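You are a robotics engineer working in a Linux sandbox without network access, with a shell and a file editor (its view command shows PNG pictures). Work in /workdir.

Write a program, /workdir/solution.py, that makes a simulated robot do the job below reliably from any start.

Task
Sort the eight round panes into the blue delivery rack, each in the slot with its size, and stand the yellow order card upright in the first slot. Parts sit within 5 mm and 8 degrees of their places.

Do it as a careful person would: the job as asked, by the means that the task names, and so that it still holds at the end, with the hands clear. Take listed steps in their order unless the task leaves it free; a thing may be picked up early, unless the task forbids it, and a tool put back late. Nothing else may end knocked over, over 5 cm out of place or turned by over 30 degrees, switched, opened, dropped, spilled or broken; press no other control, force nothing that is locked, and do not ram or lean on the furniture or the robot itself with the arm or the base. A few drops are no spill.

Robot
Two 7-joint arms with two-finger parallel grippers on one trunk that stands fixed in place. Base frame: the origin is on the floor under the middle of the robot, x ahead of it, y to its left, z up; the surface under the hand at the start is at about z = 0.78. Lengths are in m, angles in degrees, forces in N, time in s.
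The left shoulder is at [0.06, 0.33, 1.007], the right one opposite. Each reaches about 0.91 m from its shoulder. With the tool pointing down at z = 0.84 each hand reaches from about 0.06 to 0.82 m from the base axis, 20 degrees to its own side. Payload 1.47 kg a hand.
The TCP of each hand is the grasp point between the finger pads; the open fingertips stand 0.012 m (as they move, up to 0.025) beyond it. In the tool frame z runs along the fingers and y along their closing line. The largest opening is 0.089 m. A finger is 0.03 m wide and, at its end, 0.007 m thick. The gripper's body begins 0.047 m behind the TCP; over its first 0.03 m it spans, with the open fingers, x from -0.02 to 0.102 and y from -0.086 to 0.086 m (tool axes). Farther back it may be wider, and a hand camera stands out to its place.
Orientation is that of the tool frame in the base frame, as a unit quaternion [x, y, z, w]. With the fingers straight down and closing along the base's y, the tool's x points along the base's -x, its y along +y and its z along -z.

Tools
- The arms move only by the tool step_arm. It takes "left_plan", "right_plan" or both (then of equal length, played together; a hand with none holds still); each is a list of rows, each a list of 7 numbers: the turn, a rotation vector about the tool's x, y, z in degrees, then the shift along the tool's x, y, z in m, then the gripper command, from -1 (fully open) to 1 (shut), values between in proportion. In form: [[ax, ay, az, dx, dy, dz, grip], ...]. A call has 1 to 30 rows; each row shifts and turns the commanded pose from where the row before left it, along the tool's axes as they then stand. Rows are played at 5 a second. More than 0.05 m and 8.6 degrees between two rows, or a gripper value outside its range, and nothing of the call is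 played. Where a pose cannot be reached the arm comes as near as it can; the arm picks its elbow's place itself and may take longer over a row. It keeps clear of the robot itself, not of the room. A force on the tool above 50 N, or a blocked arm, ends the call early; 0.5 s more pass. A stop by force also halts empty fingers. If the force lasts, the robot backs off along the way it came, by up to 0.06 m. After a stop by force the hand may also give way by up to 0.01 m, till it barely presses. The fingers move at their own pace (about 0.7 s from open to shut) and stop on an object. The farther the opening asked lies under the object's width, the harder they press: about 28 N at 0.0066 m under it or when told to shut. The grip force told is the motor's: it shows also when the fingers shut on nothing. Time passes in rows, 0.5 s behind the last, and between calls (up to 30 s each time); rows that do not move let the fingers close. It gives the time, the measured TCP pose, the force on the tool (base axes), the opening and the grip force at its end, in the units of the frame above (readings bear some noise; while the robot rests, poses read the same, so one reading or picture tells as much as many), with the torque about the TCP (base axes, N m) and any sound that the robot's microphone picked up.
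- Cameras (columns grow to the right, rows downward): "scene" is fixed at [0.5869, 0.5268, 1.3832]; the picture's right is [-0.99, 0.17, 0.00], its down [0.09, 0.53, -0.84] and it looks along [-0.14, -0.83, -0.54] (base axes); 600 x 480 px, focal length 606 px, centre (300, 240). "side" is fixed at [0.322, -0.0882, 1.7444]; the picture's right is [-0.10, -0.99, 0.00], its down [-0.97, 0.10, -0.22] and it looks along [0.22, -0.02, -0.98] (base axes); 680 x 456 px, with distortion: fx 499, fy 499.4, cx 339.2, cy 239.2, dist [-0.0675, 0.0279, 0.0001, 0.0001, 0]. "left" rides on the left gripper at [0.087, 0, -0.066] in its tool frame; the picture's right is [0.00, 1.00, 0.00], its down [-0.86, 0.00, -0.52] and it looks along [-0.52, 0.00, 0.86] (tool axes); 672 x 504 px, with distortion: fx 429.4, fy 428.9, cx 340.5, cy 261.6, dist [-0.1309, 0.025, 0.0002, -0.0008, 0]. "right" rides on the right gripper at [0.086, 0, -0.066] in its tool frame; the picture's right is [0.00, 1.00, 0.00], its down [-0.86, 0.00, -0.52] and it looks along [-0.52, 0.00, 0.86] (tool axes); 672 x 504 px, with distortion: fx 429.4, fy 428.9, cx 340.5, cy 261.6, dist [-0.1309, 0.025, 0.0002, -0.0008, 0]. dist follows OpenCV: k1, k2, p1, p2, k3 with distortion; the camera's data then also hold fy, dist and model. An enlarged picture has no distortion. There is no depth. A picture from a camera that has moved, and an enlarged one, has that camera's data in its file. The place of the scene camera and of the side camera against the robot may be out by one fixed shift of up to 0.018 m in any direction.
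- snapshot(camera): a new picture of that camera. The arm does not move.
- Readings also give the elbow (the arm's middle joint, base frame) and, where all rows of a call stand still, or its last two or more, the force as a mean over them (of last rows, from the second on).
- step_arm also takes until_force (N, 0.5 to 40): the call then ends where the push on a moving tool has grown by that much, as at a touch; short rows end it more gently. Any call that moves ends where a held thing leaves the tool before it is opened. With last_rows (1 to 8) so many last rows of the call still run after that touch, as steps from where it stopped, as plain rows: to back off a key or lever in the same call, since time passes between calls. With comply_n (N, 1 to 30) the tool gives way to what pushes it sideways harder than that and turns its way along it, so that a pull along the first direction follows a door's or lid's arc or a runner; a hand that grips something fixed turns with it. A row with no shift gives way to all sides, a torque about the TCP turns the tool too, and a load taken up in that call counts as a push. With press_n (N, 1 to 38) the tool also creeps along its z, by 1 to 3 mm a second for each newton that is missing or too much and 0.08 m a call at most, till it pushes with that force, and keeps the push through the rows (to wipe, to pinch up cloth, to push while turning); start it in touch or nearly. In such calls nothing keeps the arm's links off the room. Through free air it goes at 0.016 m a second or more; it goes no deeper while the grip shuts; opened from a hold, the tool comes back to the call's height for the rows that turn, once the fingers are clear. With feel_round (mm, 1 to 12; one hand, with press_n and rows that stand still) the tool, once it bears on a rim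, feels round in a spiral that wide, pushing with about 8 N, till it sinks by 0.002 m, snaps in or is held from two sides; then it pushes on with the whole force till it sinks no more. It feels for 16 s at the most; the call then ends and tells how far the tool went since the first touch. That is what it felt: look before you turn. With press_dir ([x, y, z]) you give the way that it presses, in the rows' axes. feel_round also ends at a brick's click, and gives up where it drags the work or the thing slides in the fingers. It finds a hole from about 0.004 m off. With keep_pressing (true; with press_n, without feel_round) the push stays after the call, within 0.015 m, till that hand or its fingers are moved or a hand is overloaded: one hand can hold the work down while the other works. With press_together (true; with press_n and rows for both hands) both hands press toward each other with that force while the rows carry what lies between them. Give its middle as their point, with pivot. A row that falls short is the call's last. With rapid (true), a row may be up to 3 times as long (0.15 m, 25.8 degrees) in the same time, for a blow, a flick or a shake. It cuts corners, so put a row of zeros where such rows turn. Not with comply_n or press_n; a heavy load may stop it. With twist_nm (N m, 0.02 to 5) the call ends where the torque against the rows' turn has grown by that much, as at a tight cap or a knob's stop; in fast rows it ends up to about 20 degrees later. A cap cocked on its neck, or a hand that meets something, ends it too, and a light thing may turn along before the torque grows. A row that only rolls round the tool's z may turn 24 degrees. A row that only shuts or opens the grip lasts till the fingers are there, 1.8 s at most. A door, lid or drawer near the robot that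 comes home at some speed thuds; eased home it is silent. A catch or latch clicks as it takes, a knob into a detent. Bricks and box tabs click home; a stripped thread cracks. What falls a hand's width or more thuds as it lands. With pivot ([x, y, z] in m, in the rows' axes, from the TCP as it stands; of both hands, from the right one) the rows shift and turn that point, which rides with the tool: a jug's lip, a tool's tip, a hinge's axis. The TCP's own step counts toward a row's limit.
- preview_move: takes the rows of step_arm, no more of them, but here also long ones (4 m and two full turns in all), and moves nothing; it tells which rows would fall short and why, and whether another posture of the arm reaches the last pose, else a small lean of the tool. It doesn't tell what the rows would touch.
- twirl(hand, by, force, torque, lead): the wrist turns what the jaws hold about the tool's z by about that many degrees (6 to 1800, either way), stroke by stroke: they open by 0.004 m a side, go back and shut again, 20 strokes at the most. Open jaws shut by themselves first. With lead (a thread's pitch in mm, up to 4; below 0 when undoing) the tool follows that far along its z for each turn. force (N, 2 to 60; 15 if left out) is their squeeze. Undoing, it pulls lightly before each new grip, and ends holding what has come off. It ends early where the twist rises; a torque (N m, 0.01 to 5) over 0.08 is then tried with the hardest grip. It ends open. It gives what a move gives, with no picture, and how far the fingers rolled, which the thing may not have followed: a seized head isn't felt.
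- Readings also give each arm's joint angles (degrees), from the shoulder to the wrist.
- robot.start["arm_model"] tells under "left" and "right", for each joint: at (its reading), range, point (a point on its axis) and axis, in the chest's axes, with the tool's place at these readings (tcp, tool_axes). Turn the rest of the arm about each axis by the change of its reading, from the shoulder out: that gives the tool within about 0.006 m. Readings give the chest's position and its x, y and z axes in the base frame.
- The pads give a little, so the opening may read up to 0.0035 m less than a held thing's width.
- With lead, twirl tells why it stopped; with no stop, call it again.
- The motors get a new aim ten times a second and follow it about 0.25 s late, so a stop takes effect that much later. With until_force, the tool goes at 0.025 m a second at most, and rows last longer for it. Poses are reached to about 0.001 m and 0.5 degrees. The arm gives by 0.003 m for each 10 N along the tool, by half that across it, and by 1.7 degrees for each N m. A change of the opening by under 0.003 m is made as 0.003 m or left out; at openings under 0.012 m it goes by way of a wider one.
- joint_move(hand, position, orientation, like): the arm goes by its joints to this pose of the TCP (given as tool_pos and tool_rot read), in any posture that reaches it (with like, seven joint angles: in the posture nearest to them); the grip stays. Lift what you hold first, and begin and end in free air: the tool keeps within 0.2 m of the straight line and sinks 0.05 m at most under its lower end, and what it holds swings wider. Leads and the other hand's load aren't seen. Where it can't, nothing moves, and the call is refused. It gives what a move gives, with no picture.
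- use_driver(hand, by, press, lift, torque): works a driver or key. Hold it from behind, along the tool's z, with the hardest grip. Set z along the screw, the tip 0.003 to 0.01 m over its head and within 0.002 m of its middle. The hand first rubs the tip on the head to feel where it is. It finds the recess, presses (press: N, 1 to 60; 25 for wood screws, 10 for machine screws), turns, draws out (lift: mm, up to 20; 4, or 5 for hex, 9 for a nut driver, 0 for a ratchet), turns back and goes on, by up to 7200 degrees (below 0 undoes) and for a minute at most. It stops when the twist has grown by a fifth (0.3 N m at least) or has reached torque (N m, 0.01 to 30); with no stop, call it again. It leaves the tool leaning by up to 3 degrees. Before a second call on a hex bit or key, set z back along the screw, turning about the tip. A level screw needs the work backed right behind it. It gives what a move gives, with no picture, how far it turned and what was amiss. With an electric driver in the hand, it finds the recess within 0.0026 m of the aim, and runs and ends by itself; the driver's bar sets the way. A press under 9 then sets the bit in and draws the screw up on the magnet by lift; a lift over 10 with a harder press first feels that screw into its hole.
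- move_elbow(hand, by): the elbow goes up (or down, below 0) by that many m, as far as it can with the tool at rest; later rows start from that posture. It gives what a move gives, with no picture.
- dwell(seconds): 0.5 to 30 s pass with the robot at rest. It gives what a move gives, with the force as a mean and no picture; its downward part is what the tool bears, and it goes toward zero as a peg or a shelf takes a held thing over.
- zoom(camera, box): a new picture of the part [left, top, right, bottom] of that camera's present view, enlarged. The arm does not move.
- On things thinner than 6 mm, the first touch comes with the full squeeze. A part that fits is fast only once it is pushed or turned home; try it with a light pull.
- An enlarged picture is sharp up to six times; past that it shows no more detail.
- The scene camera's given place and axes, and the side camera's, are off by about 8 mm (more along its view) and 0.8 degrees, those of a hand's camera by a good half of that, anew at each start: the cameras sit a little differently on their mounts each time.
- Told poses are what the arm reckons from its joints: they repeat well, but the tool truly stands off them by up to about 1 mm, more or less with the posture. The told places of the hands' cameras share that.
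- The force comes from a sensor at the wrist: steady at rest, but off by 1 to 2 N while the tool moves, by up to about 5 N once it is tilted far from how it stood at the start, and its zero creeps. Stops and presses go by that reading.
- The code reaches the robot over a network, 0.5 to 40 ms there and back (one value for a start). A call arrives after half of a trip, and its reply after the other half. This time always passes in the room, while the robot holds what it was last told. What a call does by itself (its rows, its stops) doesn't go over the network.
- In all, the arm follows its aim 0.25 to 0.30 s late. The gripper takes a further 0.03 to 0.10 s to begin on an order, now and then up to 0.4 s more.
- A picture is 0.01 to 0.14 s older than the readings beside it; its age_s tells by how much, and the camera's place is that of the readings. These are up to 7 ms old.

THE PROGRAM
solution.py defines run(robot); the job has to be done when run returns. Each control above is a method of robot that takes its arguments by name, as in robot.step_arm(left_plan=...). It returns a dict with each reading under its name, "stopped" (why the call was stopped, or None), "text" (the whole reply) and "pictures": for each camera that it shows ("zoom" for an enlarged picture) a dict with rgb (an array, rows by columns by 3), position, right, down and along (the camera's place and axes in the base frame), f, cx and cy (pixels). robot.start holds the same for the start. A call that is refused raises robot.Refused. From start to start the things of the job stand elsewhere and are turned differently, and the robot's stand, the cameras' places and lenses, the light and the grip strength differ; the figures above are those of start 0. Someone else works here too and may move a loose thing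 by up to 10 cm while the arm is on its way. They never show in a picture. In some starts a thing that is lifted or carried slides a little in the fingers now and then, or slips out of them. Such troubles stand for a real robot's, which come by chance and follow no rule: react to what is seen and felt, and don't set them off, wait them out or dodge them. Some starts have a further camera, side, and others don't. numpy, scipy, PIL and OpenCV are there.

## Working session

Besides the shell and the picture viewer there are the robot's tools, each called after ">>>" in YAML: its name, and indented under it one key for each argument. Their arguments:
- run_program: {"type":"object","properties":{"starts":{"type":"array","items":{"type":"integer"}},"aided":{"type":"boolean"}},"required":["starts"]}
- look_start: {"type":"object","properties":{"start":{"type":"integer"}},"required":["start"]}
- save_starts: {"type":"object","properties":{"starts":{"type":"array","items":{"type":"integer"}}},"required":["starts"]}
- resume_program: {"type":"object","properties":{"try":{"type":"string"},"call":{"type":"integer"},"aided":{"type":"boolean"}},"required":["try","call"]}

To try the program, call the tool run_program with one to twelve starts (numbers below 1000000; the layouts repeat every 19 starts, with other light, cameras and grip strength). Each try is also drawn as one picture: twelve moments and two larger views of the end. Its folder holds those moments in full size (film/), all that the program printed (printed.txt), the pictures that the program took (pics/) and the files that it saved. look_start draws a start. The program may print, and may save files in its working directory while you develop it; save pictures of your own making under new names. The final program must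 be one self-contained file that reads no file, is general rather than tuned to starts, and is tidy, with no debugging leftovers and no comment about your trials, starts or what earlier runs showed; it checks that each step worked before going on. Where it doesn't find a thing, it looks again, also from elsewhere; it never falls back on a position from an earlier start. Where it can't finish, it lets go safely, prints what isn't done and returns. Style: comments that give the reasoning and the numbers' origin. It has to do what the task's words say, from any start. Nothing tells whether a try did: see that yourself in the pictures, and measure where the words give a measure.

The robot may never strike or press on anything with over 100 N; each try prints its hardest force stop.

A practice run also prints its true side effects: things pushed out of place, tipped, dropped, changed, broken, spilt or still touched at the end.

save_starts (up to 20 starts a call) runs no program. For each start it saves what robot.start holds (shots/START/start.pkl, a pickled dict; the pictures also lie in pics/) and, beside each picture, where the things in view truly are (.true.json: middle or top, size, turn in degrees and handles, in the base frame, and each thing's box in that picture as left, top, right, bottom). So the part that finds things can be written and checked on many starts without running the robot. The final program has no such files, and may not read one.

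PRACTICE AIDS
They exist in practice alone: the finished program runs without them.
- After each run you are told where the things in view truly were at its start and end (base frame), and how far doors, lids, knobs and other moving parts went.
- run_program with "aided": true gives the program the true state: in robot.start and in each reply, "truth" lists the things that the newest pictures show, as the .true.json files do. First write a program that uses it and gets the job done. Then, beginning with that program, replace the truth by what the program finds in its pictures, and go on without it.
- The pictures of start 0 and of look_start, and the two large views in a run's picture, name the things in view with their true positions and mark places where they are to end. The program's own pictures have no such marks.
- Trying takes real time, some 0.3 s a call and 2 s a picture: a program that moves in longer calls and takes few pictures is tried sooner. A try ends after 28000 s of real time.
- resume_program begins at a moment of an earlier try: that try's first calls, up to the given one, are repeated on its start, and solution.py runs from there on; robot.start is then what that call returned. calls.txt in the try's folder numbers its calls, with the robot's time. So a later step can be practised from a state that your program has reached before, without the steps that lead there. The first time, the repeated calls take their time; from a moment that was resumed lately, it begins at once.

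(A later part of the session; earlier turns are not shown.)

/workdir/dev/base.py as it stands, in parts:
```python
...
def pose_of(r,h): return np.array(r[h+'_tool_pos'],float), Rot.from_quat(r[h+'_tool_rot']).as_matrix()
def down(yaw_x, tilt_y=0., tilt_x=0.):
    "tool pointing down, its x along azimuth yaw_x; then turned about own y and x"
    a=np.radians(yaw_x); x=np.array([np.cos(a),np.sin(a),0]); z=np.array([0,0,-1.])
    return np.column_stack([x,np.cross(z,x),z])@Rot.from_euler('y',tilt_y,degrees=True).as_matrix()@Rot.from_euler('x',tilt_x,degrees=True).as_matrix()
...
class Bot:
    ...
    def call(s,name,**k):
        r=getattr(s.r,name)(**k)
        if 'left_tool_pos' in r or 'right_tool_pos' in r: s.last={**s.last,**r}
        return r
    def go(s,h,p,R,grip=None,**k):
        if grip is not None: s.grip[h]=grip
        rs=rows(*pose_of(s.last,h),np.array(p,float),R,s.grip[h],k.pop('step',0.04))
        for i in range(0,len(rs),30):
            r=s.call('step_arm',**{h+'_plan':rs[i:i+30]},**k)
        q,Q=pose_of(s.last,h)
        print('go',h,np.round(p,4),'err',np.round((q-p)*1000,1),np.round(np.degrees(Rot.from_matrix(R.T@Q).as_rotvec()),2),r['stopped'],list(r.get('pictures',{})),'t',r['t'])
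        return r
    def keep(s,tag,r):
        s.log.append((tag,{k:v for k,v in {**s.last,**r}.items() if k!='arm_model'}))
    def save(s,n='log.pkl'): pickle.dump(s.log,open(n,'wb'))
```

```bash
cd /workdir; cat > dev/e2.py <<'E'
def run(robot):
    b=Bot(robot)
    def settle(h):
        return b.call('dwell',seconds=0.5)
    def shot(tag,h,zooms=()):
        settle(h)
        b.keep(tag,robot.snapshot(camera=h))
        for z in zooms: b.keep(tag+'z',robot.zoom(camera=h,box=z))
    def aim(h,target,R,dist):
        "put the camera's axis on target"
        cam=np.array([0.087,0,-0.066]); al=np.array([-0.5166,0,0.8562])
        return b.go(h,np.array(target)-R@(cam+al*dist),R)
    b.go('left',[0.35,0.4,1.15],down(180))
    C=np.array([0.576,-0.243,0.82])
    Q=[[0,0,336,252],[336,0,672,252],[0,200,336,452],[336,200,672,452]]
    for yaw,ty,tx,d in [(180,0,0,.3),(150,0,0,.28),(150,30,0,.27),(240,0,0,.3),(240,20,0,.3),(330,0,0,.3),(330,25,0,.3),(240,-20,0,.3),(150,-25,0,.3),(150,0,20,.3),(150,0,-20,.3),(100,0,0,.3)]:
        aim('right',C,down(yaw,ty,tx),d); shot('rack','right',[[168,126,504,378]])
    a=np.radians(150); ex=np.array([np.cos(a),np.sin(a),0]); ey=np.array([-ex[1],ex[0],0])
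    K=C-0.014*ex-0.124*ey
    for yaw,ty,d in [(150,30,.22),(150,0,.22),(240,0,.22)]:
        aim('right',K,down(yaw,ty),d); shot('card','right',[[224,168,448,336]])
    b.go('right',[0.35,-0.35,1.15],down(180))
    C=np.array([0.561,0.048,0.85])
    for yaw,ty,tx,d in [(180,0,0,.32),(180,25,0,.32),(170,-20,0,.32),(80,0,0,.3),(80,25,0,.3),(80,-25,0,.3),(125,0,0,.32),(220,0,0,.32)]:
        aim('left',C,down(yaw,ty,tx),d); shot('stand','left',[[168,126,504,378]])
    # gripper seen from the other hand
    b.go('left',[0.45,0.25,1.15],down(90))
    b.go('right',[0.45,-0.05,1.05],down(90))
    b.go('left',[0.45,0.13,1.12],down(90,-45))
    for g in (-1,0.6,1):
        b.go('right',[0.45,-0.05,1.05],down(90),grip=g);b.call('step_arm',right_plan=[[0,0,0,0,0,0,g]]); shot('grip','left')
    for yaw,g in ((180,0.6),(270,0.6)):
        b.go('right',[0.45,-0.05,1.05],down(yaw),grip=g); shot('grip','left')
    b.save()
E
cat dev/base.py dev/e2.py > solution.py
```

```text
(no output)
```

>>> run_program:
  starts: [0]

```text
start 0: the program ran to its end; ended at 96 s after 115 calls; force stops 0; side effects: none; picture: runs/003_start0/film.png
truly, at the start (base frame, m): delivery rack middle [0.576, -0.243, 0.809], turned 150.0 degrees; round pane middle [0.47, 0.064, 0.854], turned -100.0 degrees; round pane middle [0.5, 0.059, 0.837], turned -100.0 degrees; round pane middle [0.531, 0.053, 0.866], turned -100.0 degrees; round pane middle [0.561, 0.048, 0.849], turned -100.0 degrees; round pane middle [0.592, 0.043, 0.878], turned -100.0 degrees; round pane middle [0.622, 0.038, 0.843], turned -100.0 degrees; round pane middle [0.653, 0.033, 0.872], turned -100.0 degrees; round pane middle [0.684, 0.027, 0.86], turned -100.0 degrees; order card middle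 [0.439, 0.069, 0.842], turned -100.0 degrees; pane stand middle [0.561, 0.048, 0.809], turned -100.0 degrees
truly, at the end (base frame, m): delivery rack middle [0.576, -0.243, 0.809], turned 150.0 degrees; round pane middle [0.47, 0.064, 0.854], turned -100.0 degrees; round pane middle [0.5, 0.059, 0.837], turned -100.0 degrees; round pane middle [0.531, 0.053, 0.866], turned -100.0 degrees; round pane middle [0.561, 0.048, 0.849], turned -100.0 degrees; round pane middle [0.592, 0.043, 0.878], turned -100.0 degrees; round pane middle [0.622, 0.038, 0.843], turned -100.0 degrees; round pane middle [0.653, 0.033, 0.872], turned -100.0 degrees; round pane middle [0.684, 0.027, 0.86], turned -100.0 degrees; order card middle [0.439, 0.069, 0.842], turned -100.0 degrees; pane stand middle [0.561, 0.048, 0.809], turned -100.0 degrees
2.9
go right [ 0.5767 -0.2418  1.0226] err [-25.6 -53.4 -14.4] [ -5.22 -16.53  10.57] None [] t 14.7
go right [ 0.6349 -0.277   1.0109] err [-84.2 -18.7  -2.7] [ -5.33   0.34 101.37] None [] t 16.5
go right [ 0.5595 -0.2335  1.0217] err [ -8.8 -62.2 -13.5] [-27.31 -17.71  98.39] None [] t 18.3
go right [ 0.5114 -0.3549  0.9761] err [38.2 58.  31.2] [-1.37 23.08 11.24] None [] t 20.1
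go right [ 0.4528 -0.1719  0.9642] err [ 0.6 -0.3 -0.1] [-0.03 -0.07  0.53] None [] t 24.0
go right [ 0.5498 -0.1525  0.9993] err [-0.4  0.5 -0.5] [0.31 0.18 0.1 ] None [] t 26.6
go right [ 0.4845 -0.2655  0.9993] err [ 0.5 -0.1  0.3] [-0.09  0.25  0.06] None [] t 29.5
go right [ 0.5642 -0.1761  1.0109] err [-0.1  0.2  0.1] [-0.01  0.16  0.02] None [] t 32.5
go right [ 0.6831 -0.1617  0.9393] err [-24.4  -3.1  13.9] [-2.64 -5.63 10.  ] None [] t 35.7
go right [ 0.627  -0.1293  0.9424] err [ 0.4 -1.1  0. ] [-0.05  0.25 -0.2 ] None [] t 38.9
go right [ 0.6368 -0.1657  0.9424] err [-1.6  5.   0.4] [ 0.    0.   11.59] None [] t 42.7
go right [ 0.35 -0.35  1.15] err [-0.6  0.4  0.7] [-0.11  0.23 -0.  ] None [] t 46.7
go left [0.4827 0.048  1.058 ] err [0.9 1.1 0.4] [ 0.  0. -0.] None [] t 50.0
go left [0.5779 0.048  1.0716] err [-24.3   0.4  -3. ] [-0.09 -6.36 -0.14] None [] t 52.7
go left [0.4185 0.0731 1.0187] err [ 0.1 -0.3  0.1] [ 0.3  -0.14 -0.15] None [] t 55.7
go left [0.5728 0.1149 1.0409] err [-55.4 -14.1  -7.3] [ -5.5   -5.37 -31.36] None [] t 59.8
go left [0.5577 0.0292 1.0517] err [-39.5  70.5 -16.8] [  1.23 -29.49 -31.52] None [] t 61.6
go left [0.5857 0.1881 0.9942] err [-66.7 -89.8  37.4] [-12.11  19.42 -28.9 ] None [] t 64.2
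go left [0.5161 0.1121 1.058 ] err [-0.4  0.5  0.8] [ 0.05  0.1  -0.33] None [] t 66.5
go left [ 0.501  -0.0023  1.058 ] err [ 0.1 -0.3  0.4] [-0.29  0.14 -0.24] None [] t 70.6
go left [0.45 0.25 1.15] err [  6.2 -30.7 -12.4] [ -0.16  -0.33 -16.26] None [] t 75.4
go right [ 0.45 -0.05  1.05] err [ 0.3 -0.2 -1.4] [-0.16  0.    0.32] None [] t 79.1
go left [0.45 0.13 1.12] err [ 4.8 63.8 11.8] [ -4.49  31.58 -11.05] None [] t 80.1
go right [ 0.45 -0.05  1.05] err [ 0.4 -0.1 -0.1] [-0.16  0.    0.16] None [] t 80.8
go right [ 0.45 -0.05  1.05] err [-0.9 -0.2  0. ] [ 0.    0.   -0.16] None [] t 83.9
go right [ 0.45 -0.05  1.05] err [ 0.3 -0.2 -0.2] [ 0.    0.   -0.16] None [] t 86.4
go right [ 0.45 -0.05  1.05] err [ 0.1 -0.1  0.3] [ 0.    0.23 -0.23] None [] t 91.1
go right [ 0.45 -0.05  1.05] err [-0.1 -0.6 -2.2] [-0.41 -0.08  7.87] None [] t 95.2
```

```bash
cd /workdir; head -8 runs/003_start0/printed.txt; python3 - <<'E'
import pickle,cv2,numpy as np
L=pickle.load(open('runs/003_start0/log.pkl','rb'))
ims=[]
for i,(tag,r) in enumerate(L):
    p=list(r['pictures'].values())[0]
    h='right' if tag[:4] in('rack','card') else 'left'
    if tag[-1]!='z': print(i,tag,r[h+'_joint angles'])
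    im=cv2.resize(p['rgb'],(280,210),interpolation=cv2.INTER_AREA); cv2.putText(im,f'{i}',(3,20),0,.7,(255,255,0),2); ims.append(im)
while len(ims)%7: ims.append(ims[0]*0)
cv2.imwrite('v/a.png',np.vstack([np.hstack(ims[i:i+7]) for i in range(0,len(ims),7)])[:,:,::-1])
E
```

```text
go left [0.35 0.4  1.15] err [ 0.7 -0.8  0. ] [0.   0.11 0.11] None [] t 2.9
go right [ 0.508  -0.243   1.0109] err [0.3 0.4 0.5] [ 0.    0.23 -0.  ] None [] t 4.1
go right [ 0.5261 -0.2142  0.9937] err [ 0.8 -0.5 -0.8] [-0.08  0.14  0.27] None [] t 6.5
go right [ 0.6082 -0.2616  0.9893] err [-0.1  0.9  0.7] [-0.01 -0.26  0.23] None [] t 8.9
go right [ 0.542  -0.3019  1.0109] err [ 8.5  3.2 -2.9] [-3.36  2.83 11.43] None [] t 12.9
go right [ 0.5767 -0.2418  1.0226] err [-25.6 -53.4 -14.4] [ -5.22 -16.53  10.57] None [] t 14.7
go right [ 0.6349 -0.277   1.0109] err [-84.2 -18.7  -2.7] [ -5.33   0.34 101.37] None [] t 16.5
go right [ 0.5595 -0.2335  1.0217] err [ -8.8 -62.2 -13.5] [-27.31 -17.71  98.39] None [] t 18.3
0 rack [105.7, -38.7, -75.1, 111.5, -37.5, 82.1, -139.4]
2 rack [113.4, -29.8, -85.6, 109.7, -30.7, 75.0, -112.9]
4 rack [152.9, -56.9, -113.8, 50.9, -26.7, 113.7, -125.6]
6 rack [138.0, -93.6, -46.8, 94.0, -86.8, 136.5, -175.2]
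8 rack [141.2, -96.0, -43.4, 93.7, -90.4, 140.3, -175.1]
10 rack [141.2, -96.0, -43.4, 93.6, -90.4, 140.3, -175.1]
12 rack [141.2, -96.0, -43.4, 93.6, -90.4, 140.3, -175.1]
14 rack [140.0, -95.8, -44.2, 94.2, -89.1, 139.1, -175.5]
16 rack [138.0, -92.7, -56.1, 133.4, -93.4, 128.2, -68.2]
18 rack [163.5, -78.0, -64.2, 73.2, -84.7, 138.0, -88.8]
20 rack [117.9, -107.5, -46.8, 125.7, -79.3, 114.8, -89.1]
22 rack [142.4, -78.3, -62.9, 91.7, -76.0, 115.9, -39.8]
24 card [174.7, -76.9, -71.6, 25.6, -77.5, 121.6, -108.6]
26 card [154.1, -82.9, -69.8, 79.4, -86.2, 111.1, -94.6]
28 card [152.0, -85.8, -66.3, 80.0, -89.9, 114.2, -175.4]
30 stand [57.2, 6.3, -25.2, 95.0, 2.7, 79.3, -148.5]
32 stand [31.4, 48.9, -21.0, 27.2, 24.2, 122.4, -155.1]
34 stand [58.7, -20.7, -17.3, 133.8, -21.2, 50.4, -136.9]
36 stand [149.8, -85.6, -53.5, 100.7, -82.2, 118.4, -175.3]
38 stand [155.5, -91.7, -47.4, 100.1, -89.1, 126.4, -175.3]
40 stand [155.5, -91.8, -47.7, 100.1, -89.3, 126.2, -175.4]
42 stand [159.4, -84.9, -47.5, 88.6, -84.2, 132.7, -162.5]
44 stand [173.9, -77.8, -55.4, 76.5, -84.4, 126.3, -63.8]
46 grip [168.5, -97.5, -12.0, 98.0, -87.1, 155.1, -175.2]
47 grip [168.5, -97.5, -12.0, 98.0, -87.1, 155.1, -175.2]
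48 grip [168.5, -97.5, -12.0, 98.0, -87.1, 155.1, -175.2]
49 grip [168.5, -97.5, -12.0, 98.0, -87.0, 155.1, -175.1]
50 grip [168.5, -97.5, -12.0, 98.0, -87.0, 155.1, -175.1]
```

View /workdir/v/a.png

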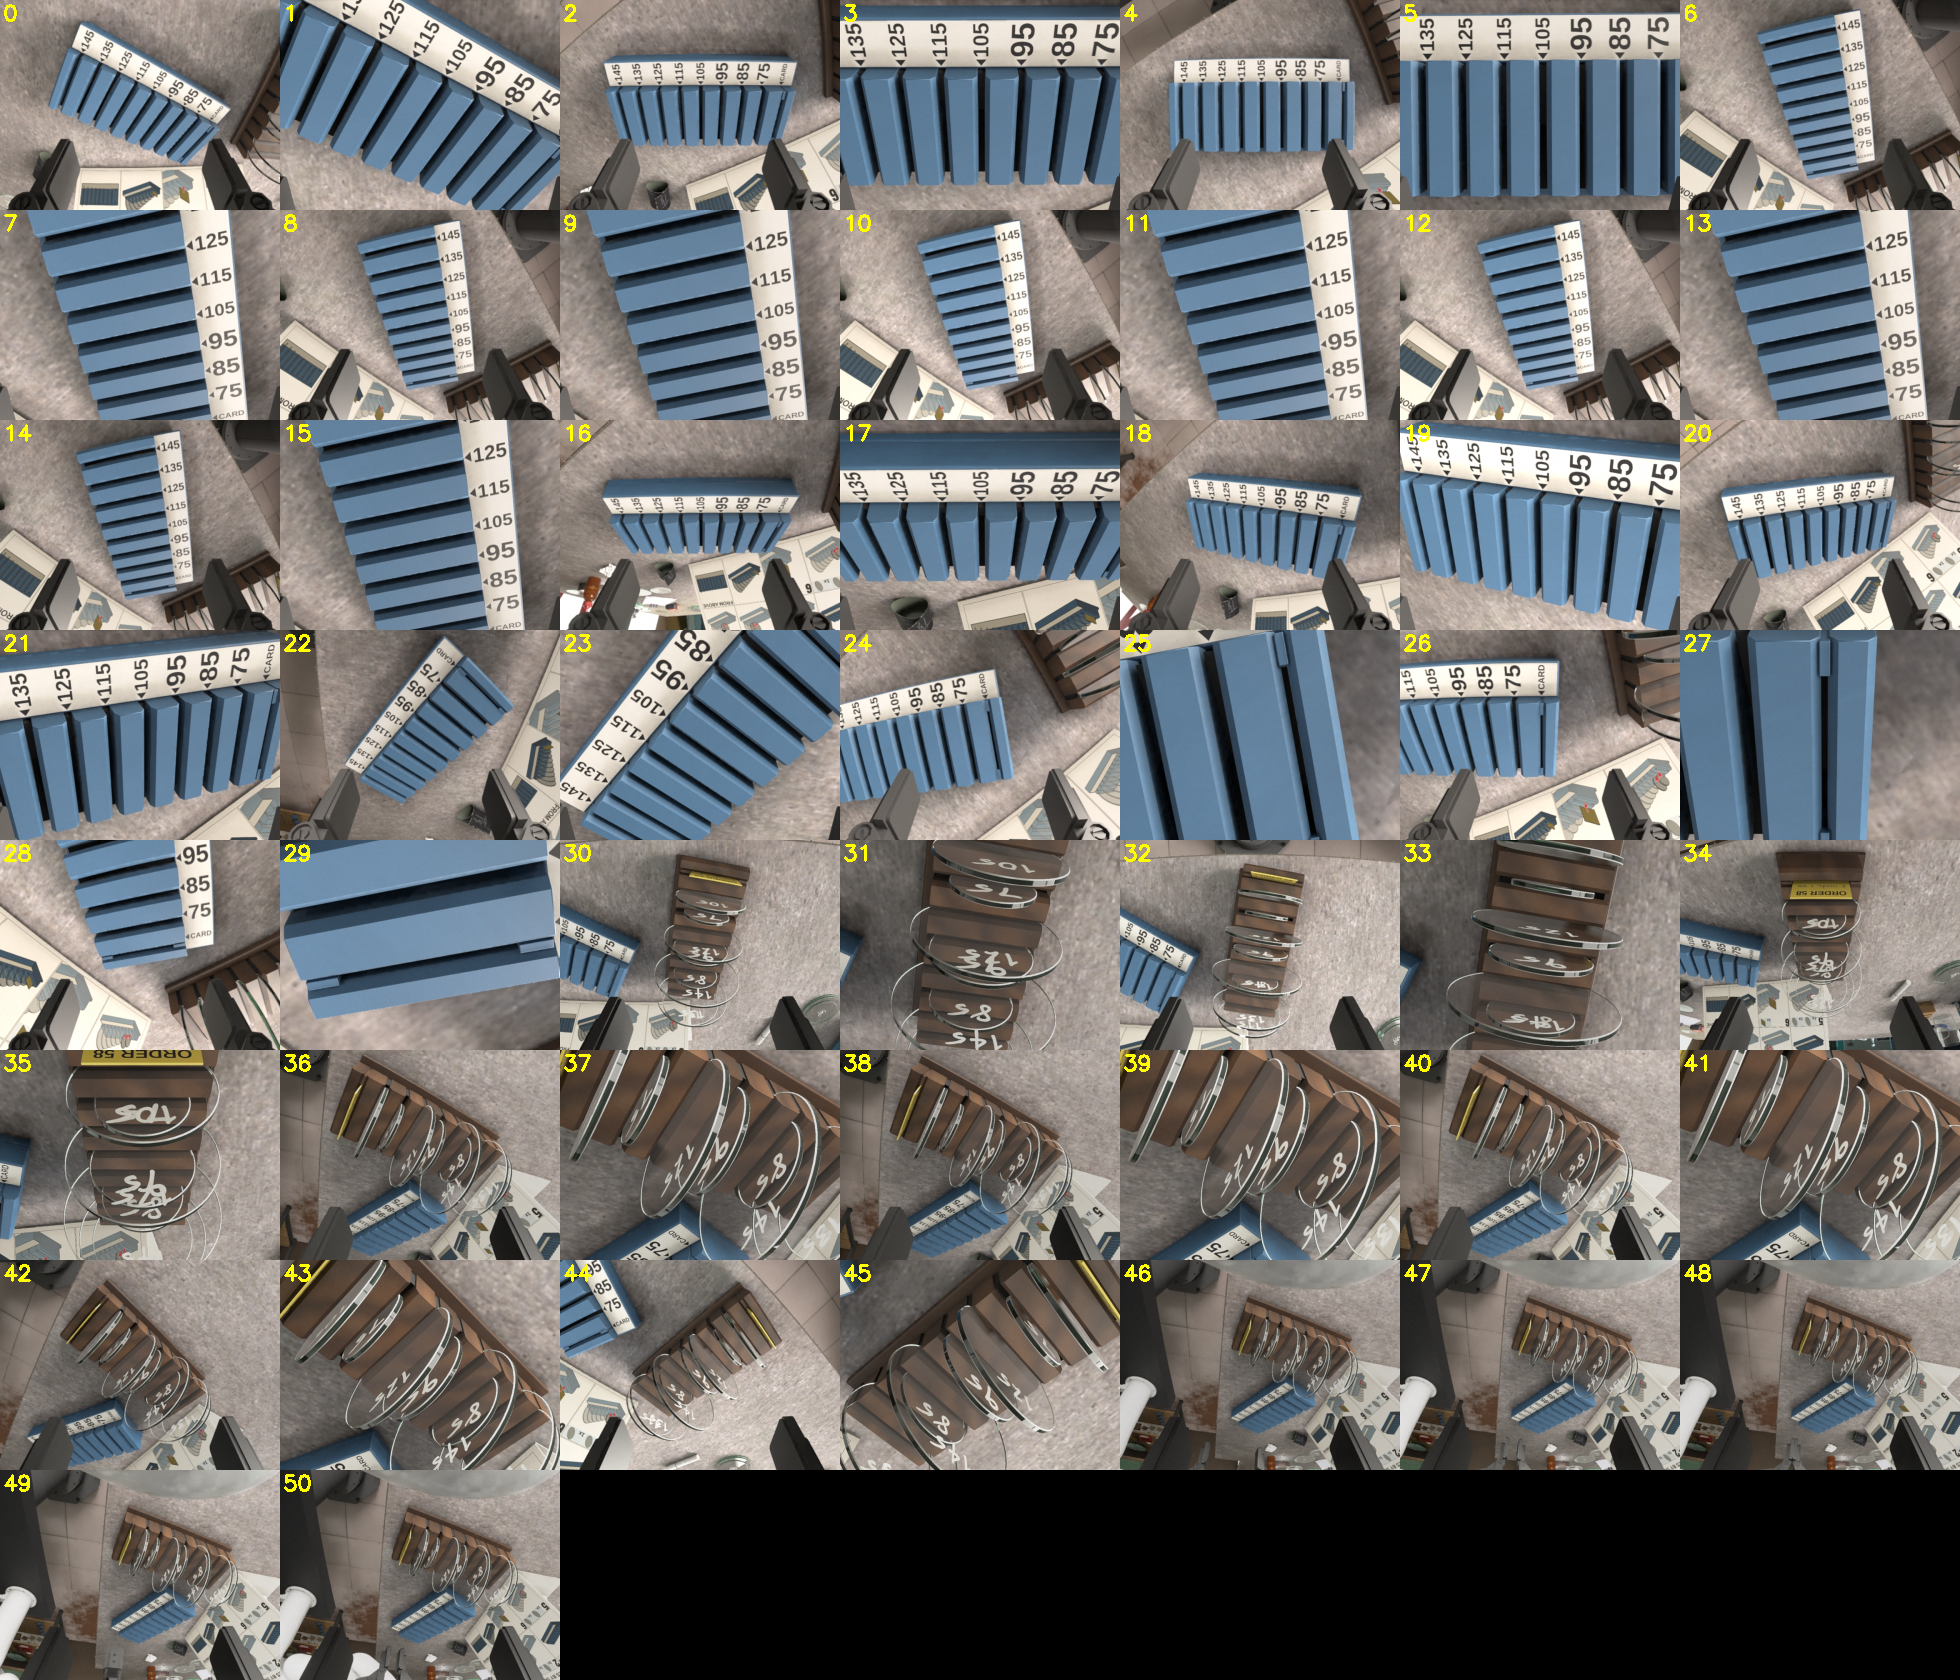

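```bash
cd /workdir; cat > dev/kin.py <<'E'
import numpy as np
from scipy.spatial.transform import Rotation as Rot
def fk(m,q):
    R=np.eye(3);t=np.zeros(3)
    for a,p,at,v in zip(m['axis'],m['point'],m['at'],q):
        a=np.array(a)/np.linalg.norm(a);p=np.array(p)
        Q=Rot.from_rotvec(a*np.radians(v-at)).as_matrix()
        t=t+R@(p-Q@p);R=R@Q
    return R@np.array(m['tcp'])+t+[0,0,1.007],R@np.array(m['tool_axes']).T
E
python3 - <<'E'
import pickle,sys,numpy as np
sys.path.insert(0,'dev')
from kin import *
from base import *
np.set_printoptions(precision=2,suppress=True,linewidth=200)
am=pickle.load(open('shots/0/start.pkl','rb'))['arm_model']
L=pickle.load(open('runs/003_start0/log.pkl','rb'))
for i,(tag,r) in enumerate(L):
    if tag[-1]=='z' or i>46: continue
    c=list(r['pictures'].values())[0]
    h='right' if tag[:4] in('rack','card') else 'left'
    p,R=pose_of(r,h); C=np.column_stack([c['right'],c['down'],c['along']])
    pf,Rf=fk(am[h],r[h+'_joint angles'])
    print(i,R.T@(c['position']-p)*1000,Rot.from_matrix(R.T@C).as_euler('ZXZ',degrees=True),'fk',(pf-p)*1000,np.degrees(Rot.from_matrix(R.T@Rf).as_rotvec()))
E
```

```text
0 [ 86.53  -0.4  -66.73] [ -90.16   31.22 -179.77] fk [0.42 0.08 0.33] [-0.09 -0.11  0.09]
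2 [ 86.32  -0.21 -67.01] [ -90.08   31.09 -179.9 ] fk [0.05 0.06 0.18] [0.05 0.01 0.05]
4 [ 87.06  -0.32 -66.95] [ -90.18   31.06 -179.88] fk [-0.33  0.34  0.23] [ 0.08  0.02 -0.09]
6 [ 86.75  -0.08 -66.91] [ -90.1    31.18 -179.98] fk [ 0.17 -0.84  0.11] [0.09 0.05 0.07]
8 [ 86.82  -0.28 -66.88] [ -90.29   31.21 -179.74] fk [0.25 0.19 0.33] [ 0.01 -0.05 -0.08]
10 [ 86.82  -0.28 -66.88] [ -90.3    31.21 -179.73] fk [ 0.47 -0.09  0.21] [-0.07 -0.04 -0.01]
12 [ 86.82  -0.28 -66.88] [ -90.3    31.21 -179.73] fk [ 0.47 -0.09  0.21] [-0.07 -0.04 -0.01]
14 [ 86.96   0.19 -67.06] [ -90.16   31.23 -179.89] fk [-0.09  0.36 -0.07] [-0.09 -0.09 -0.09]
16 [ 86.23  -0.22 -66.95] [ -90.11   31.13 -179.81] fk [0.02 0.1  0.  ] [ 0.01 -0.08  0.04]
18 [ 86.63  -0.49 -66.83] [ -90.37   31.13 -179.68] fk [ 0.39  0.07 -0.21] [-0.14  0.02  0.01]
20 [ 86.52   0.08 -66.76] [ -90.16   31.15 -179.8 ] fk [-0.06 -0.24  0.  ] [ 0.03 -0.13 -0.01]
22 [ 86.33  -0.17 -67.05] [ -90.08   31.04 -179.99] fk [-0.   -0.   -0.26] [ 0.03 -0.04 -0.03]
24 [ 86.62  -0.63 -67.02] [-90.    31.05 179.91] fk [-0.36  0.33  0.12] [ 0.12  0.12 -0.12]
26 [ 86.82  -0.32 -67.19] [ -90.09   31.02 -179.85] fk [ 0.01 -0.57 -0.41] [0.09 0.05 0.09]
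28 [ 86.8   -0.09 -66.77] [ -90.06   31.28 -179.92] fk [-0.07 -0.46 -0.38] [ 0.02 -0.01  0.02]
30 [ 86.   -0.3 -66.4] [ -90.16   31.1  -179.8 ] fk [-0.04 -0.65  0.29] [-0.01 -0.02  0.13]
32 [ 86.03  -0.39 -66.38] [ -90.01   31.15 -179.97] fk [-0.09 -0.71 -0.01] [ 0.05 -0.04  0.09]
34 [ 86.11   0.17 -66.3 ] [ -89.99   31.08 -179.88] fk [-0.08  0.2  -0.4 ] [0.04 0.11 0.01]
36 [ 86.03   0.26 -66.17] [ -90.08   31.   -179.89] fk [ 0.13 -0.3  -0.3 ] [-0.01  0.05  0.  ]
38 [ 86.27  -0.13 -66.12] [ -90.28   31.15 -179.81] fk [-0.07  0.13 -0.16] [-0.   -0.08 -0.17]
40 [ 86.28  -0.21 -66.42] [ -90.27   31.13 -179.83] fk [ 0.21  0.59 -0.29] [-0.03 -0.   -0.18]
42 [ 85.81  -0.19 -66.37] [ -90.06   30.98 -179.94] fk [-0.32 -0.25 -0.53] [0.1  0.12 0.02]
44 [ 86.1   -0.45 -66.2 ] [ -90.1    31.27 -179.89] fk [0.32 0.55 0.16] [ 0.03 -0.07  0.03]
46 [ 85.96   0.27 -66.13] [-89.97  31.06 179.98] fk [-0.06 -0.42 -0.16] [ 0.03 -0.01  0.02]
```

```bash
cd /workdir; cat > dev/ba.py <<'E'
import numpy as np, cv2, pickle
from scipy.spatial.transform import Rotation as Rot
from scipy.optimize import least_squares
def ortho(c):
    C=np.column_stack([c['right'],c['down'],c['along']]); u,_,vt=np.linalg.svd(C); return u@vt
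def rays(c,uv):
    K=np.array([[c['f'],0,c['cx']],[0,c.get('fy',c['f']),c['cy']],[0,0,1.]])
    n=cv2.undistortPointsIter(np.asarray(uv,float).reshape(-1,1,2),K,np.array(c.get('dist',np.zeros(5)),float),None,None,(3,30,1e-9)).reshape(-1,2)
    return np.column_stack([n,np.ones(len(n))])
def corr(c,x):
    C=ortho(c); return c['position']+C@x[:3], C@Rot.from_rotvec(x[3:6]).as_matrix()
def handeye(cs,off=0.5,verbose=True):
    sift=cv2.SIFT_create(3000,contrastThreshold=0.015)
    F=[]
    for c in cs:
        k,d=sift.detectAndCompute(cv2.cvtColor(c['rgb'],cv2.COLOR_RGB2GRAY),None)
        F.append((rays(c,np.array([p.pt for p in k])+off-0.25),d))
    M=[]
    for i in range(len(cs)):
        for j in range(i):
            if np.linalg.norm(cs[i]['position']-cs[j]['position'])<0.03: continue
            m=[a for a,b in cv2.BFMatcher().knnMatch(F[i][1],F[j][1],k=2) if a.distance<0.7*b.distance]
            if len(m)>8: M.append((i,j,F[i][0][[a.queryIdx for a in m]],F[j][0][[a.trainIdx for a in m]]))
    def res(x):
        P=[corr(c,x) for c in cs]; out=[]
        for i,j,a,b in M:
            u=a@P[i][1].T; v=b@P[j][1].T; t=P[j][0]-P[i][0]
            e=np.cross(u,v)@t
            out.append(430*e/np.sqrt((np.cross(t,v)**2).sum(1)+(np.cross(t,u)**2).sum(1)))
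        return np.concatenate(out)
    x=np.zeros(6)
    for fs in (5,1,0.4):
        s=least_squares(res,x,loss='cauchy',f_scale=fs,x_scale=[.001]*3+[.003]*3); x=s.x
    r=res(x)
    if verbose: print(len(r),np.mean(abs(r)<1),np.median(abs(r)),x[:3]*1000,np.degrees(x[3:]))
    return x
if __name__=='__main__':
    np.set_printoptions(precision=2,suppress=True,linewidth=200)
    L=pickle.load(open('runs/003_start0/log.pkl','rb'))
    P=[list(r['pictures'].values())[0] for t,r in L]
    for ids in ([0,2,4,6,16,18,20,22,24,26,28],[0,2,4,6,16],[18,20,22,24,26,28],[30,32,34,36,42,44,46]):
        handeye([P[i] for i in ids])
E
python3 dev/ba.py
```

```text
20002 0.8381661833816618 0.23951525380584304 [ 0.83  2.33 -9.58] [0.13 0.   0.13]
4427 0.8665010164897221 0.24045075044457379 [ 1.26  2.2  -8.33] [ 0.1  -0.07  0.26]
5254 0.8494480395888847 0.19078221417374758 [ 0.76  2.19 -9.45] [0.12 0.01 0.15]
6927 0.8689187238342717 0.271238544213047 [-0.9  -6.    6.82] [-0.28  0.48 -0.08]
```

```bash
cd /workdir; python3 - <<'E'
import pickle,cv2,numpy as np
L=pickle.load(open('runs/003_start0/log.pkl','rb'))
P=[list(r['pictures'].values())[0]['rgb'][:504,:672] for t,r in L]
g=lambda im:(255*(im/255.)**0.6).astype(np.uint8)
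cv2.imwrite('v/a.png',g(np.vstack([np.hstack([P[5],P[17]]),np.hstack([P[27],P[29]])]))[:,:,::-1])
cv2.imwrite('v/b.png',g(np.vstack([np.hstack([P[34],P[33]]),np.hstack([P[42],P[44]])]))[:,:,::-1])
E
```

```text
(no output)
```

View /workdir/v/a.png

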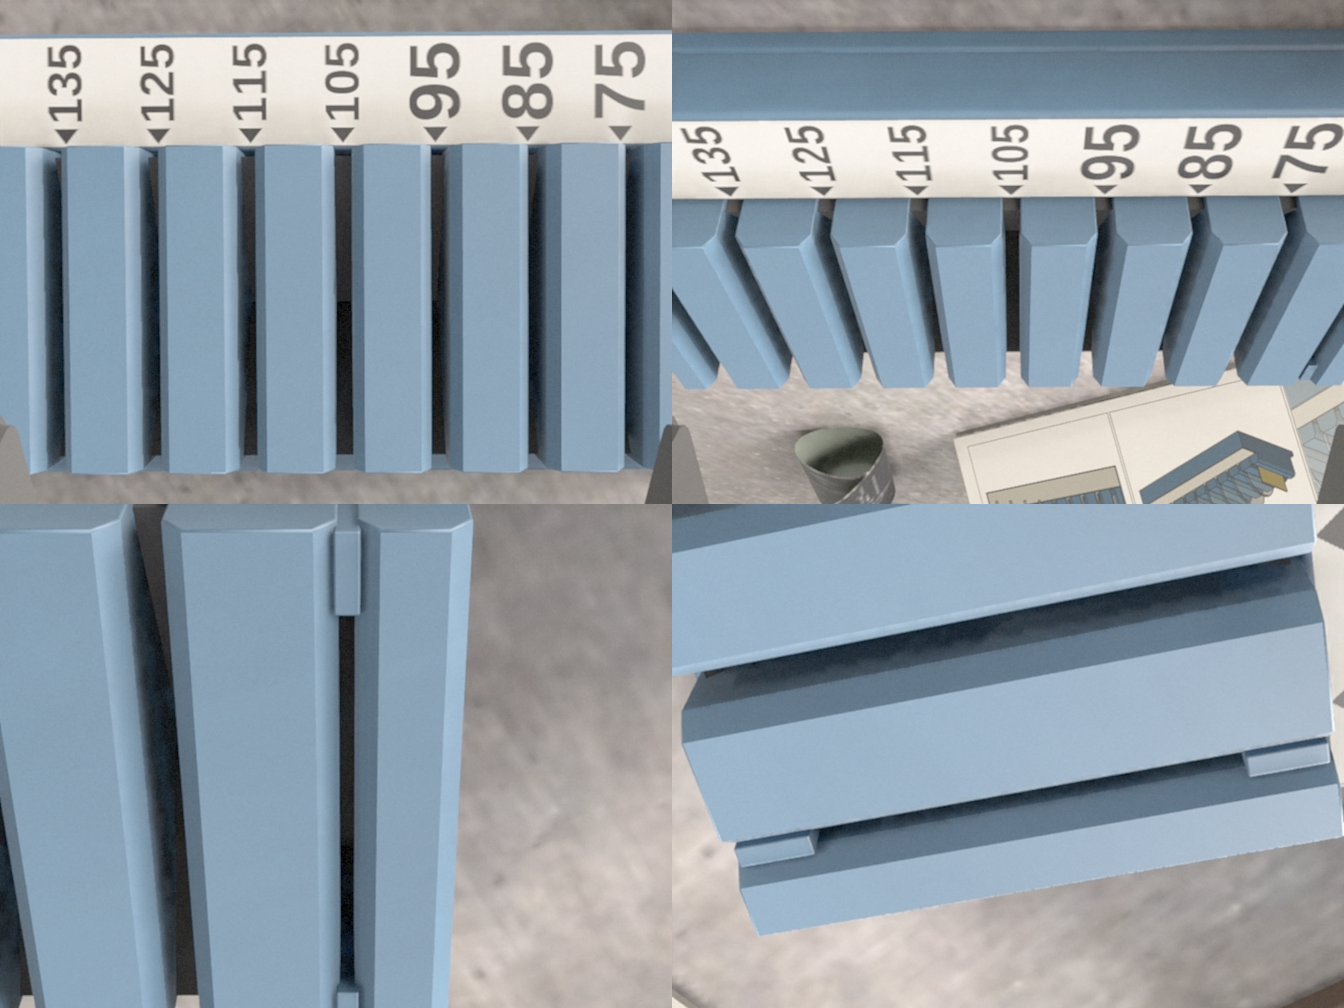

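View /workdir/v/b.png

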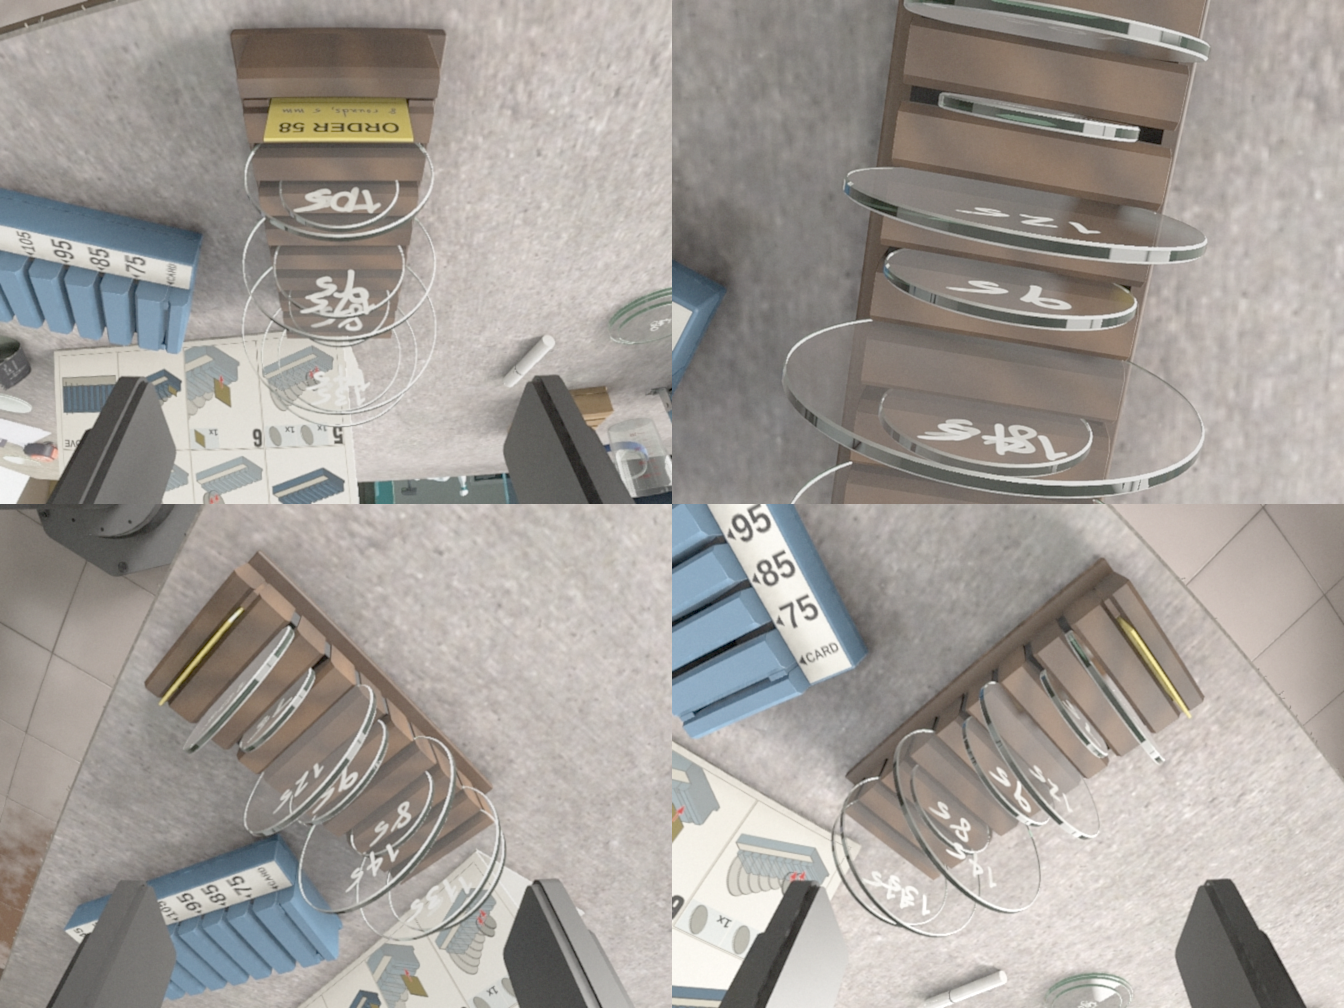

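```bash
cd /workdir; cat > dev/geo0.py <<'E'
import sys; sys.path.insert(0,'dev')
from ba import *
np.set_printoptions(precision=2,suppress=True,linewidth=200)
L=pickle.load(open('runs/003_start0/log.pkl','rb'))
P=[list(r['pictures'].values())[0] for t,r in L]
XR=np.r_[np.array([0.83,2.33,-9.58])/1000,np.radians([.13,0,.13])]
XL=np.r_[np.array([-.9,-6,6.82])/1000,np.radians([-.28,.48,-.08])]
def proj(i,X):
    c=P[i]; p,C=corr(c,XR if i<30 else XL)
    q=(X-p)@C; x=q[...,0]/q[...,2]; y=q[...,1]/q[...,2]
    k1,k2,p1,p2,k3=c.get('dist',np.zeros(5)); r=x*x+y*y; s=1+r*(k1+r*(k2+r*k3))
    return np.stack([c['f']*(x*s+2*p1*x*y+p2*(r+2*x*x))+c['cx']-.5,c.get('fy',c['f'])*(y*s+p1*(r+2*y*y)+2*p2*x*y)+c['cy']-.5],-1)
def world(pose,X):
    c,s=np.cos(pose[2]),np.sin(pose[2]); X=np.asarray(X,float)
    return np.stack([pose[0]+c*X[...,0]-s*X[...,1],pose[1]+s*X[...,0]+c*X[...,1],0.78+X[...,2]],-1)
a=np.radians(150); RACK=np.array([0.576-0.014*np.cos(a),-0.243-0.014*np.sin(a),a]); STAND=np.array([0.5613,0.048,np.radians(-100)])
def orthoimg(i,pose,z,xr,yr,s):
    xs=np.arange(xr[0],xr[1],s); ys=np.arange(yr[0],yr[1],s)
    X=np.stack(np.broadcast_arrays(xs[:,None],ys[None,:],z),-1)
    uv=proj(i,world(pose,X)).astype(np.float32)
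    im=cv2.remap((255*(P[i]['rgb']/255.)**.6).astype(np.uint8),uv[...,0],uv[...,1],cv2.INTER_CUBIC)
    for v in np.arange(-0.2,0.2,0.01):
        u=int(round((v-yr[0])/s)); cv2.line(im,(u,0),(u,8),(255,0,0)); cv2.putText(im,f'{v*100:.0f}',(u-5,20),0,.35,(255,0,0))
        u=int(round((v-xr[0])/s)); cv2.line(im,(0,u),(8,u),(255,0,0)); cv2.putText(im,f'{v*100:.0f}',(10,u+3),0,.35,(255,0,0))
    return im
if __name__=='__main__':
    cv2.imwrite('v/a.png',np.vstack([orthoimg(4,RACK,.059,(-.07,.1),(-.15,.15),.00025),orthoimg(32,STAND,.059,(-.07,.07),(-.15,.15),.00025)])[:,:,::-1])
E
python3 dev/geo0.py
```

```text
(no output)
```

View /workdir/v/a.png

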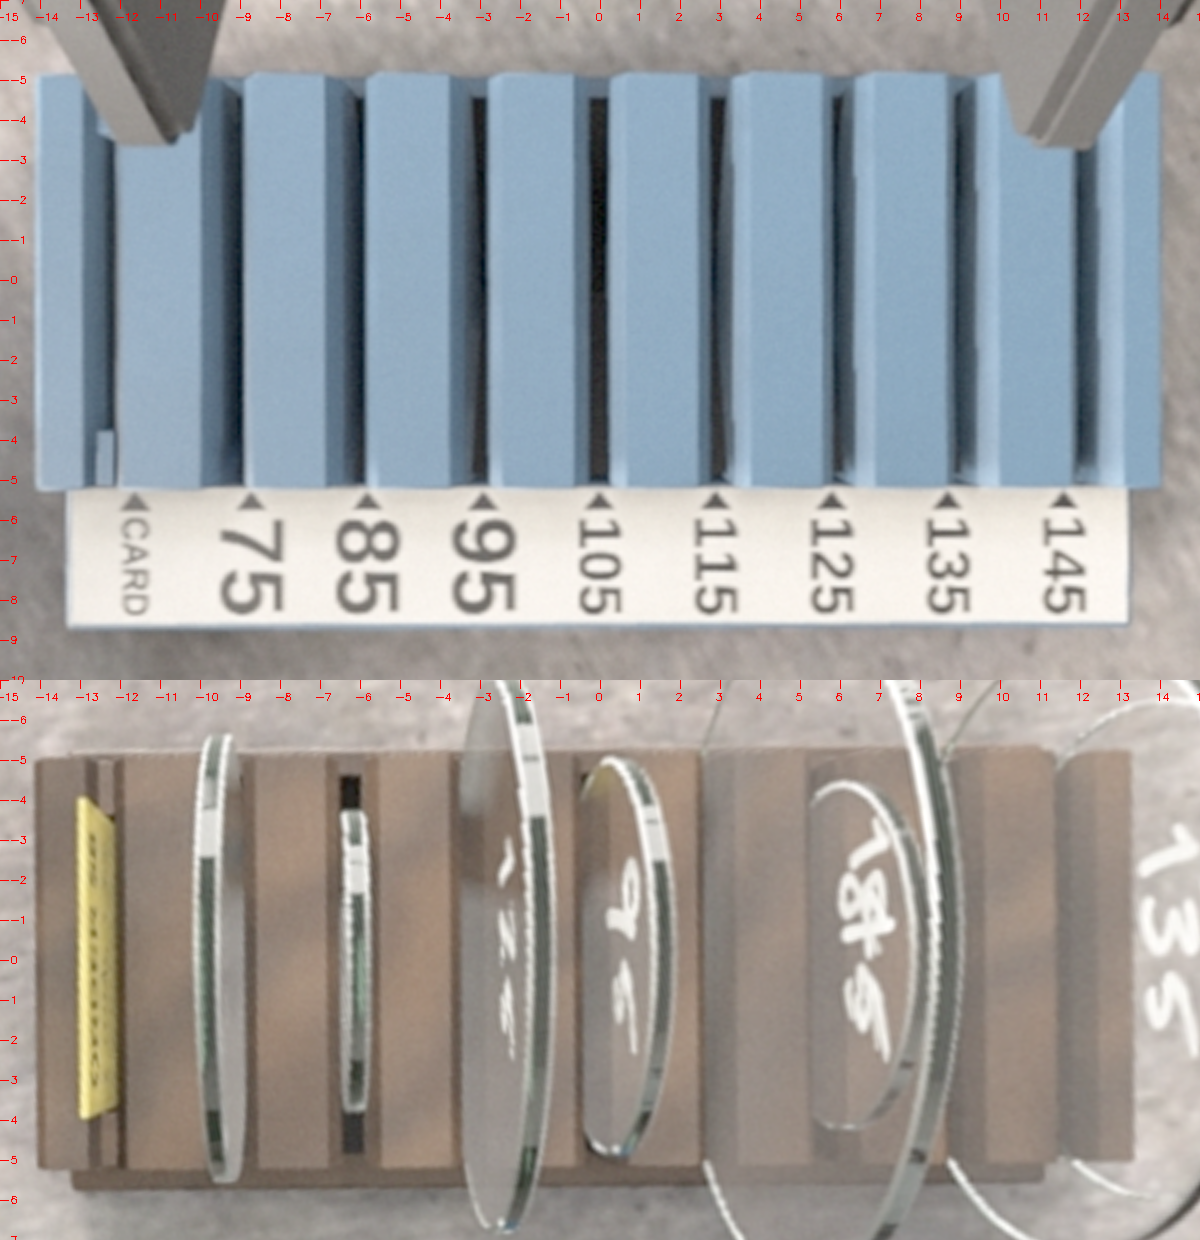

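```bash
cd /workdir; cat > dev/e3.py <<'E'
def run(robot):
    b=Bot(robot)
    def J(h): print('   J',b.last[h+'_joint angles'],'F',b.last[h+'_ft_force'],b.last.get(h+'_mean force'),'T',b.last[h+'_ft_torque'],'gap',b.last[h+'_finger_gap'],b.last[h+'_grasp_force'])
    def jm(h,p,R,like):
        try:
            r=b.call('joint_move',hand=h,position=list(p),orientation=list(Rot.from_matrix(R).as_quat()),like=like); print('jm',r['t'],r['stopped'],r['text'].split('\n')[0],r[h+'_tool_pos']); J(h)
        except robot.Refused as e: print('refused',e)
    def shot(tag,h):
        b.keep(tag,robot.snapshot(camera=h))
    b.go('left',[0.35,0.45,1.15],down(200)); J('left')
    b.go('right',[0.45,-0.2,1.12],down(130)); J('right')
    jm('right',[0.45,-0.2,1.12],down(130),[15,0,0,90,0,90,-100])
    for p,y in (([0.55,-0.1,1.1],90),([0.55,-0.1,1.1],0),([0.55,-0.1,1.1],-90),([0.55,-0.1,1.1],0),([0.35,-0.35,1.1],90),([0.3,0,1.1],90),([0.59,0.04,1.05],80)):
        b.go('right',p,down(y)); J('right')
    src=np.array([0.5918,0.0426,0.8777]); R=down(80)
    top=src+[0,0,0.0725-0.005]
    b.go('right',top+[0,0,0.045],R,grip=0.58); b.call('step_arm',right_plan=[[0,0,0,0,0,0,0.58]]);J('right'); shot('hover','right')
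    b.call('dwell',seconds=1);J('right')
    b.go('right',top,R,until_force=4); J('right'); shot('at','right')
    b.call('step_arm',right_plan=[[0,0,0,0,0,0,1]]); b.grip['right']=1; J('right'); shot('shut','right')
    b.go('right',top+[0,0,0.045],R,step=0.01); J('right')
    b.call('dwell',seconds=1);J('right');b.call('dwell',seconds=1);J('right'); shot('lift','right'); shot('lift','scene')
    b.go('right',top+[-0.03,-0.03,0.16],R,step=0.02); J('right')
    a=np.radians(150); ex=np.array([np.cos(a),np.sin(a),0]); ey=np.array([-ex[1],ex[0],0])
    dst=np.array([0.576,-0.243,top[2]])-0.014*ex+0.124*ey; R=down(150)
    b.go('right',dst+[0,0,0.16],R,step=0.02); J('right'); shot('over','right')
    b.go('right',dst+[0,0,0.045],R,step=0.02); J('right'); shot('over','right')
    b.call('dwell',seconds=1);J('right')
    r=b.go('right',dst+[0,0,-0.008],R,step=0.005,until_force=4); J('right'); print(r['text'][:300]); shot('in','right')
    b.call('dwell',seconds=1);J('right')
    b.call('step_arm',right_plan=[[0,0,0,0,0,0,.58]]); b.grip['right']=.58; J('right')
    b.go('right',dst+[0,0,0.06],R); J('right'); shot('out','right')
    # far reach with a lean
    b.go('right',[0.5,-0.1,1.1],down(80)); J('right')
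    for t in (0,15,30,45):
        p,Q=pose_of(b.last,'right'); T=down(80,-t); tp=np.array([0.684,0.06,0.97])
        print(t,T[:,2],robot.preview_move(right_plan=[[*np.degrees(Rot.from_matrix(Q.T@T).as_rotvec()),*(Q.T@(tp-p)),0.58]])['text'])
    b.go('right',[0.62,0.0,1.05],down(80,-30)); J('right')
    b.go('right',[0.684,0.027,1.0],down(80,-30)); J('right'); shot('lean','right'); shot('lean','scene')
    b.save()
E
cat dev/base.py dev/e3.py > solution.py
```

```text
(no output)
```

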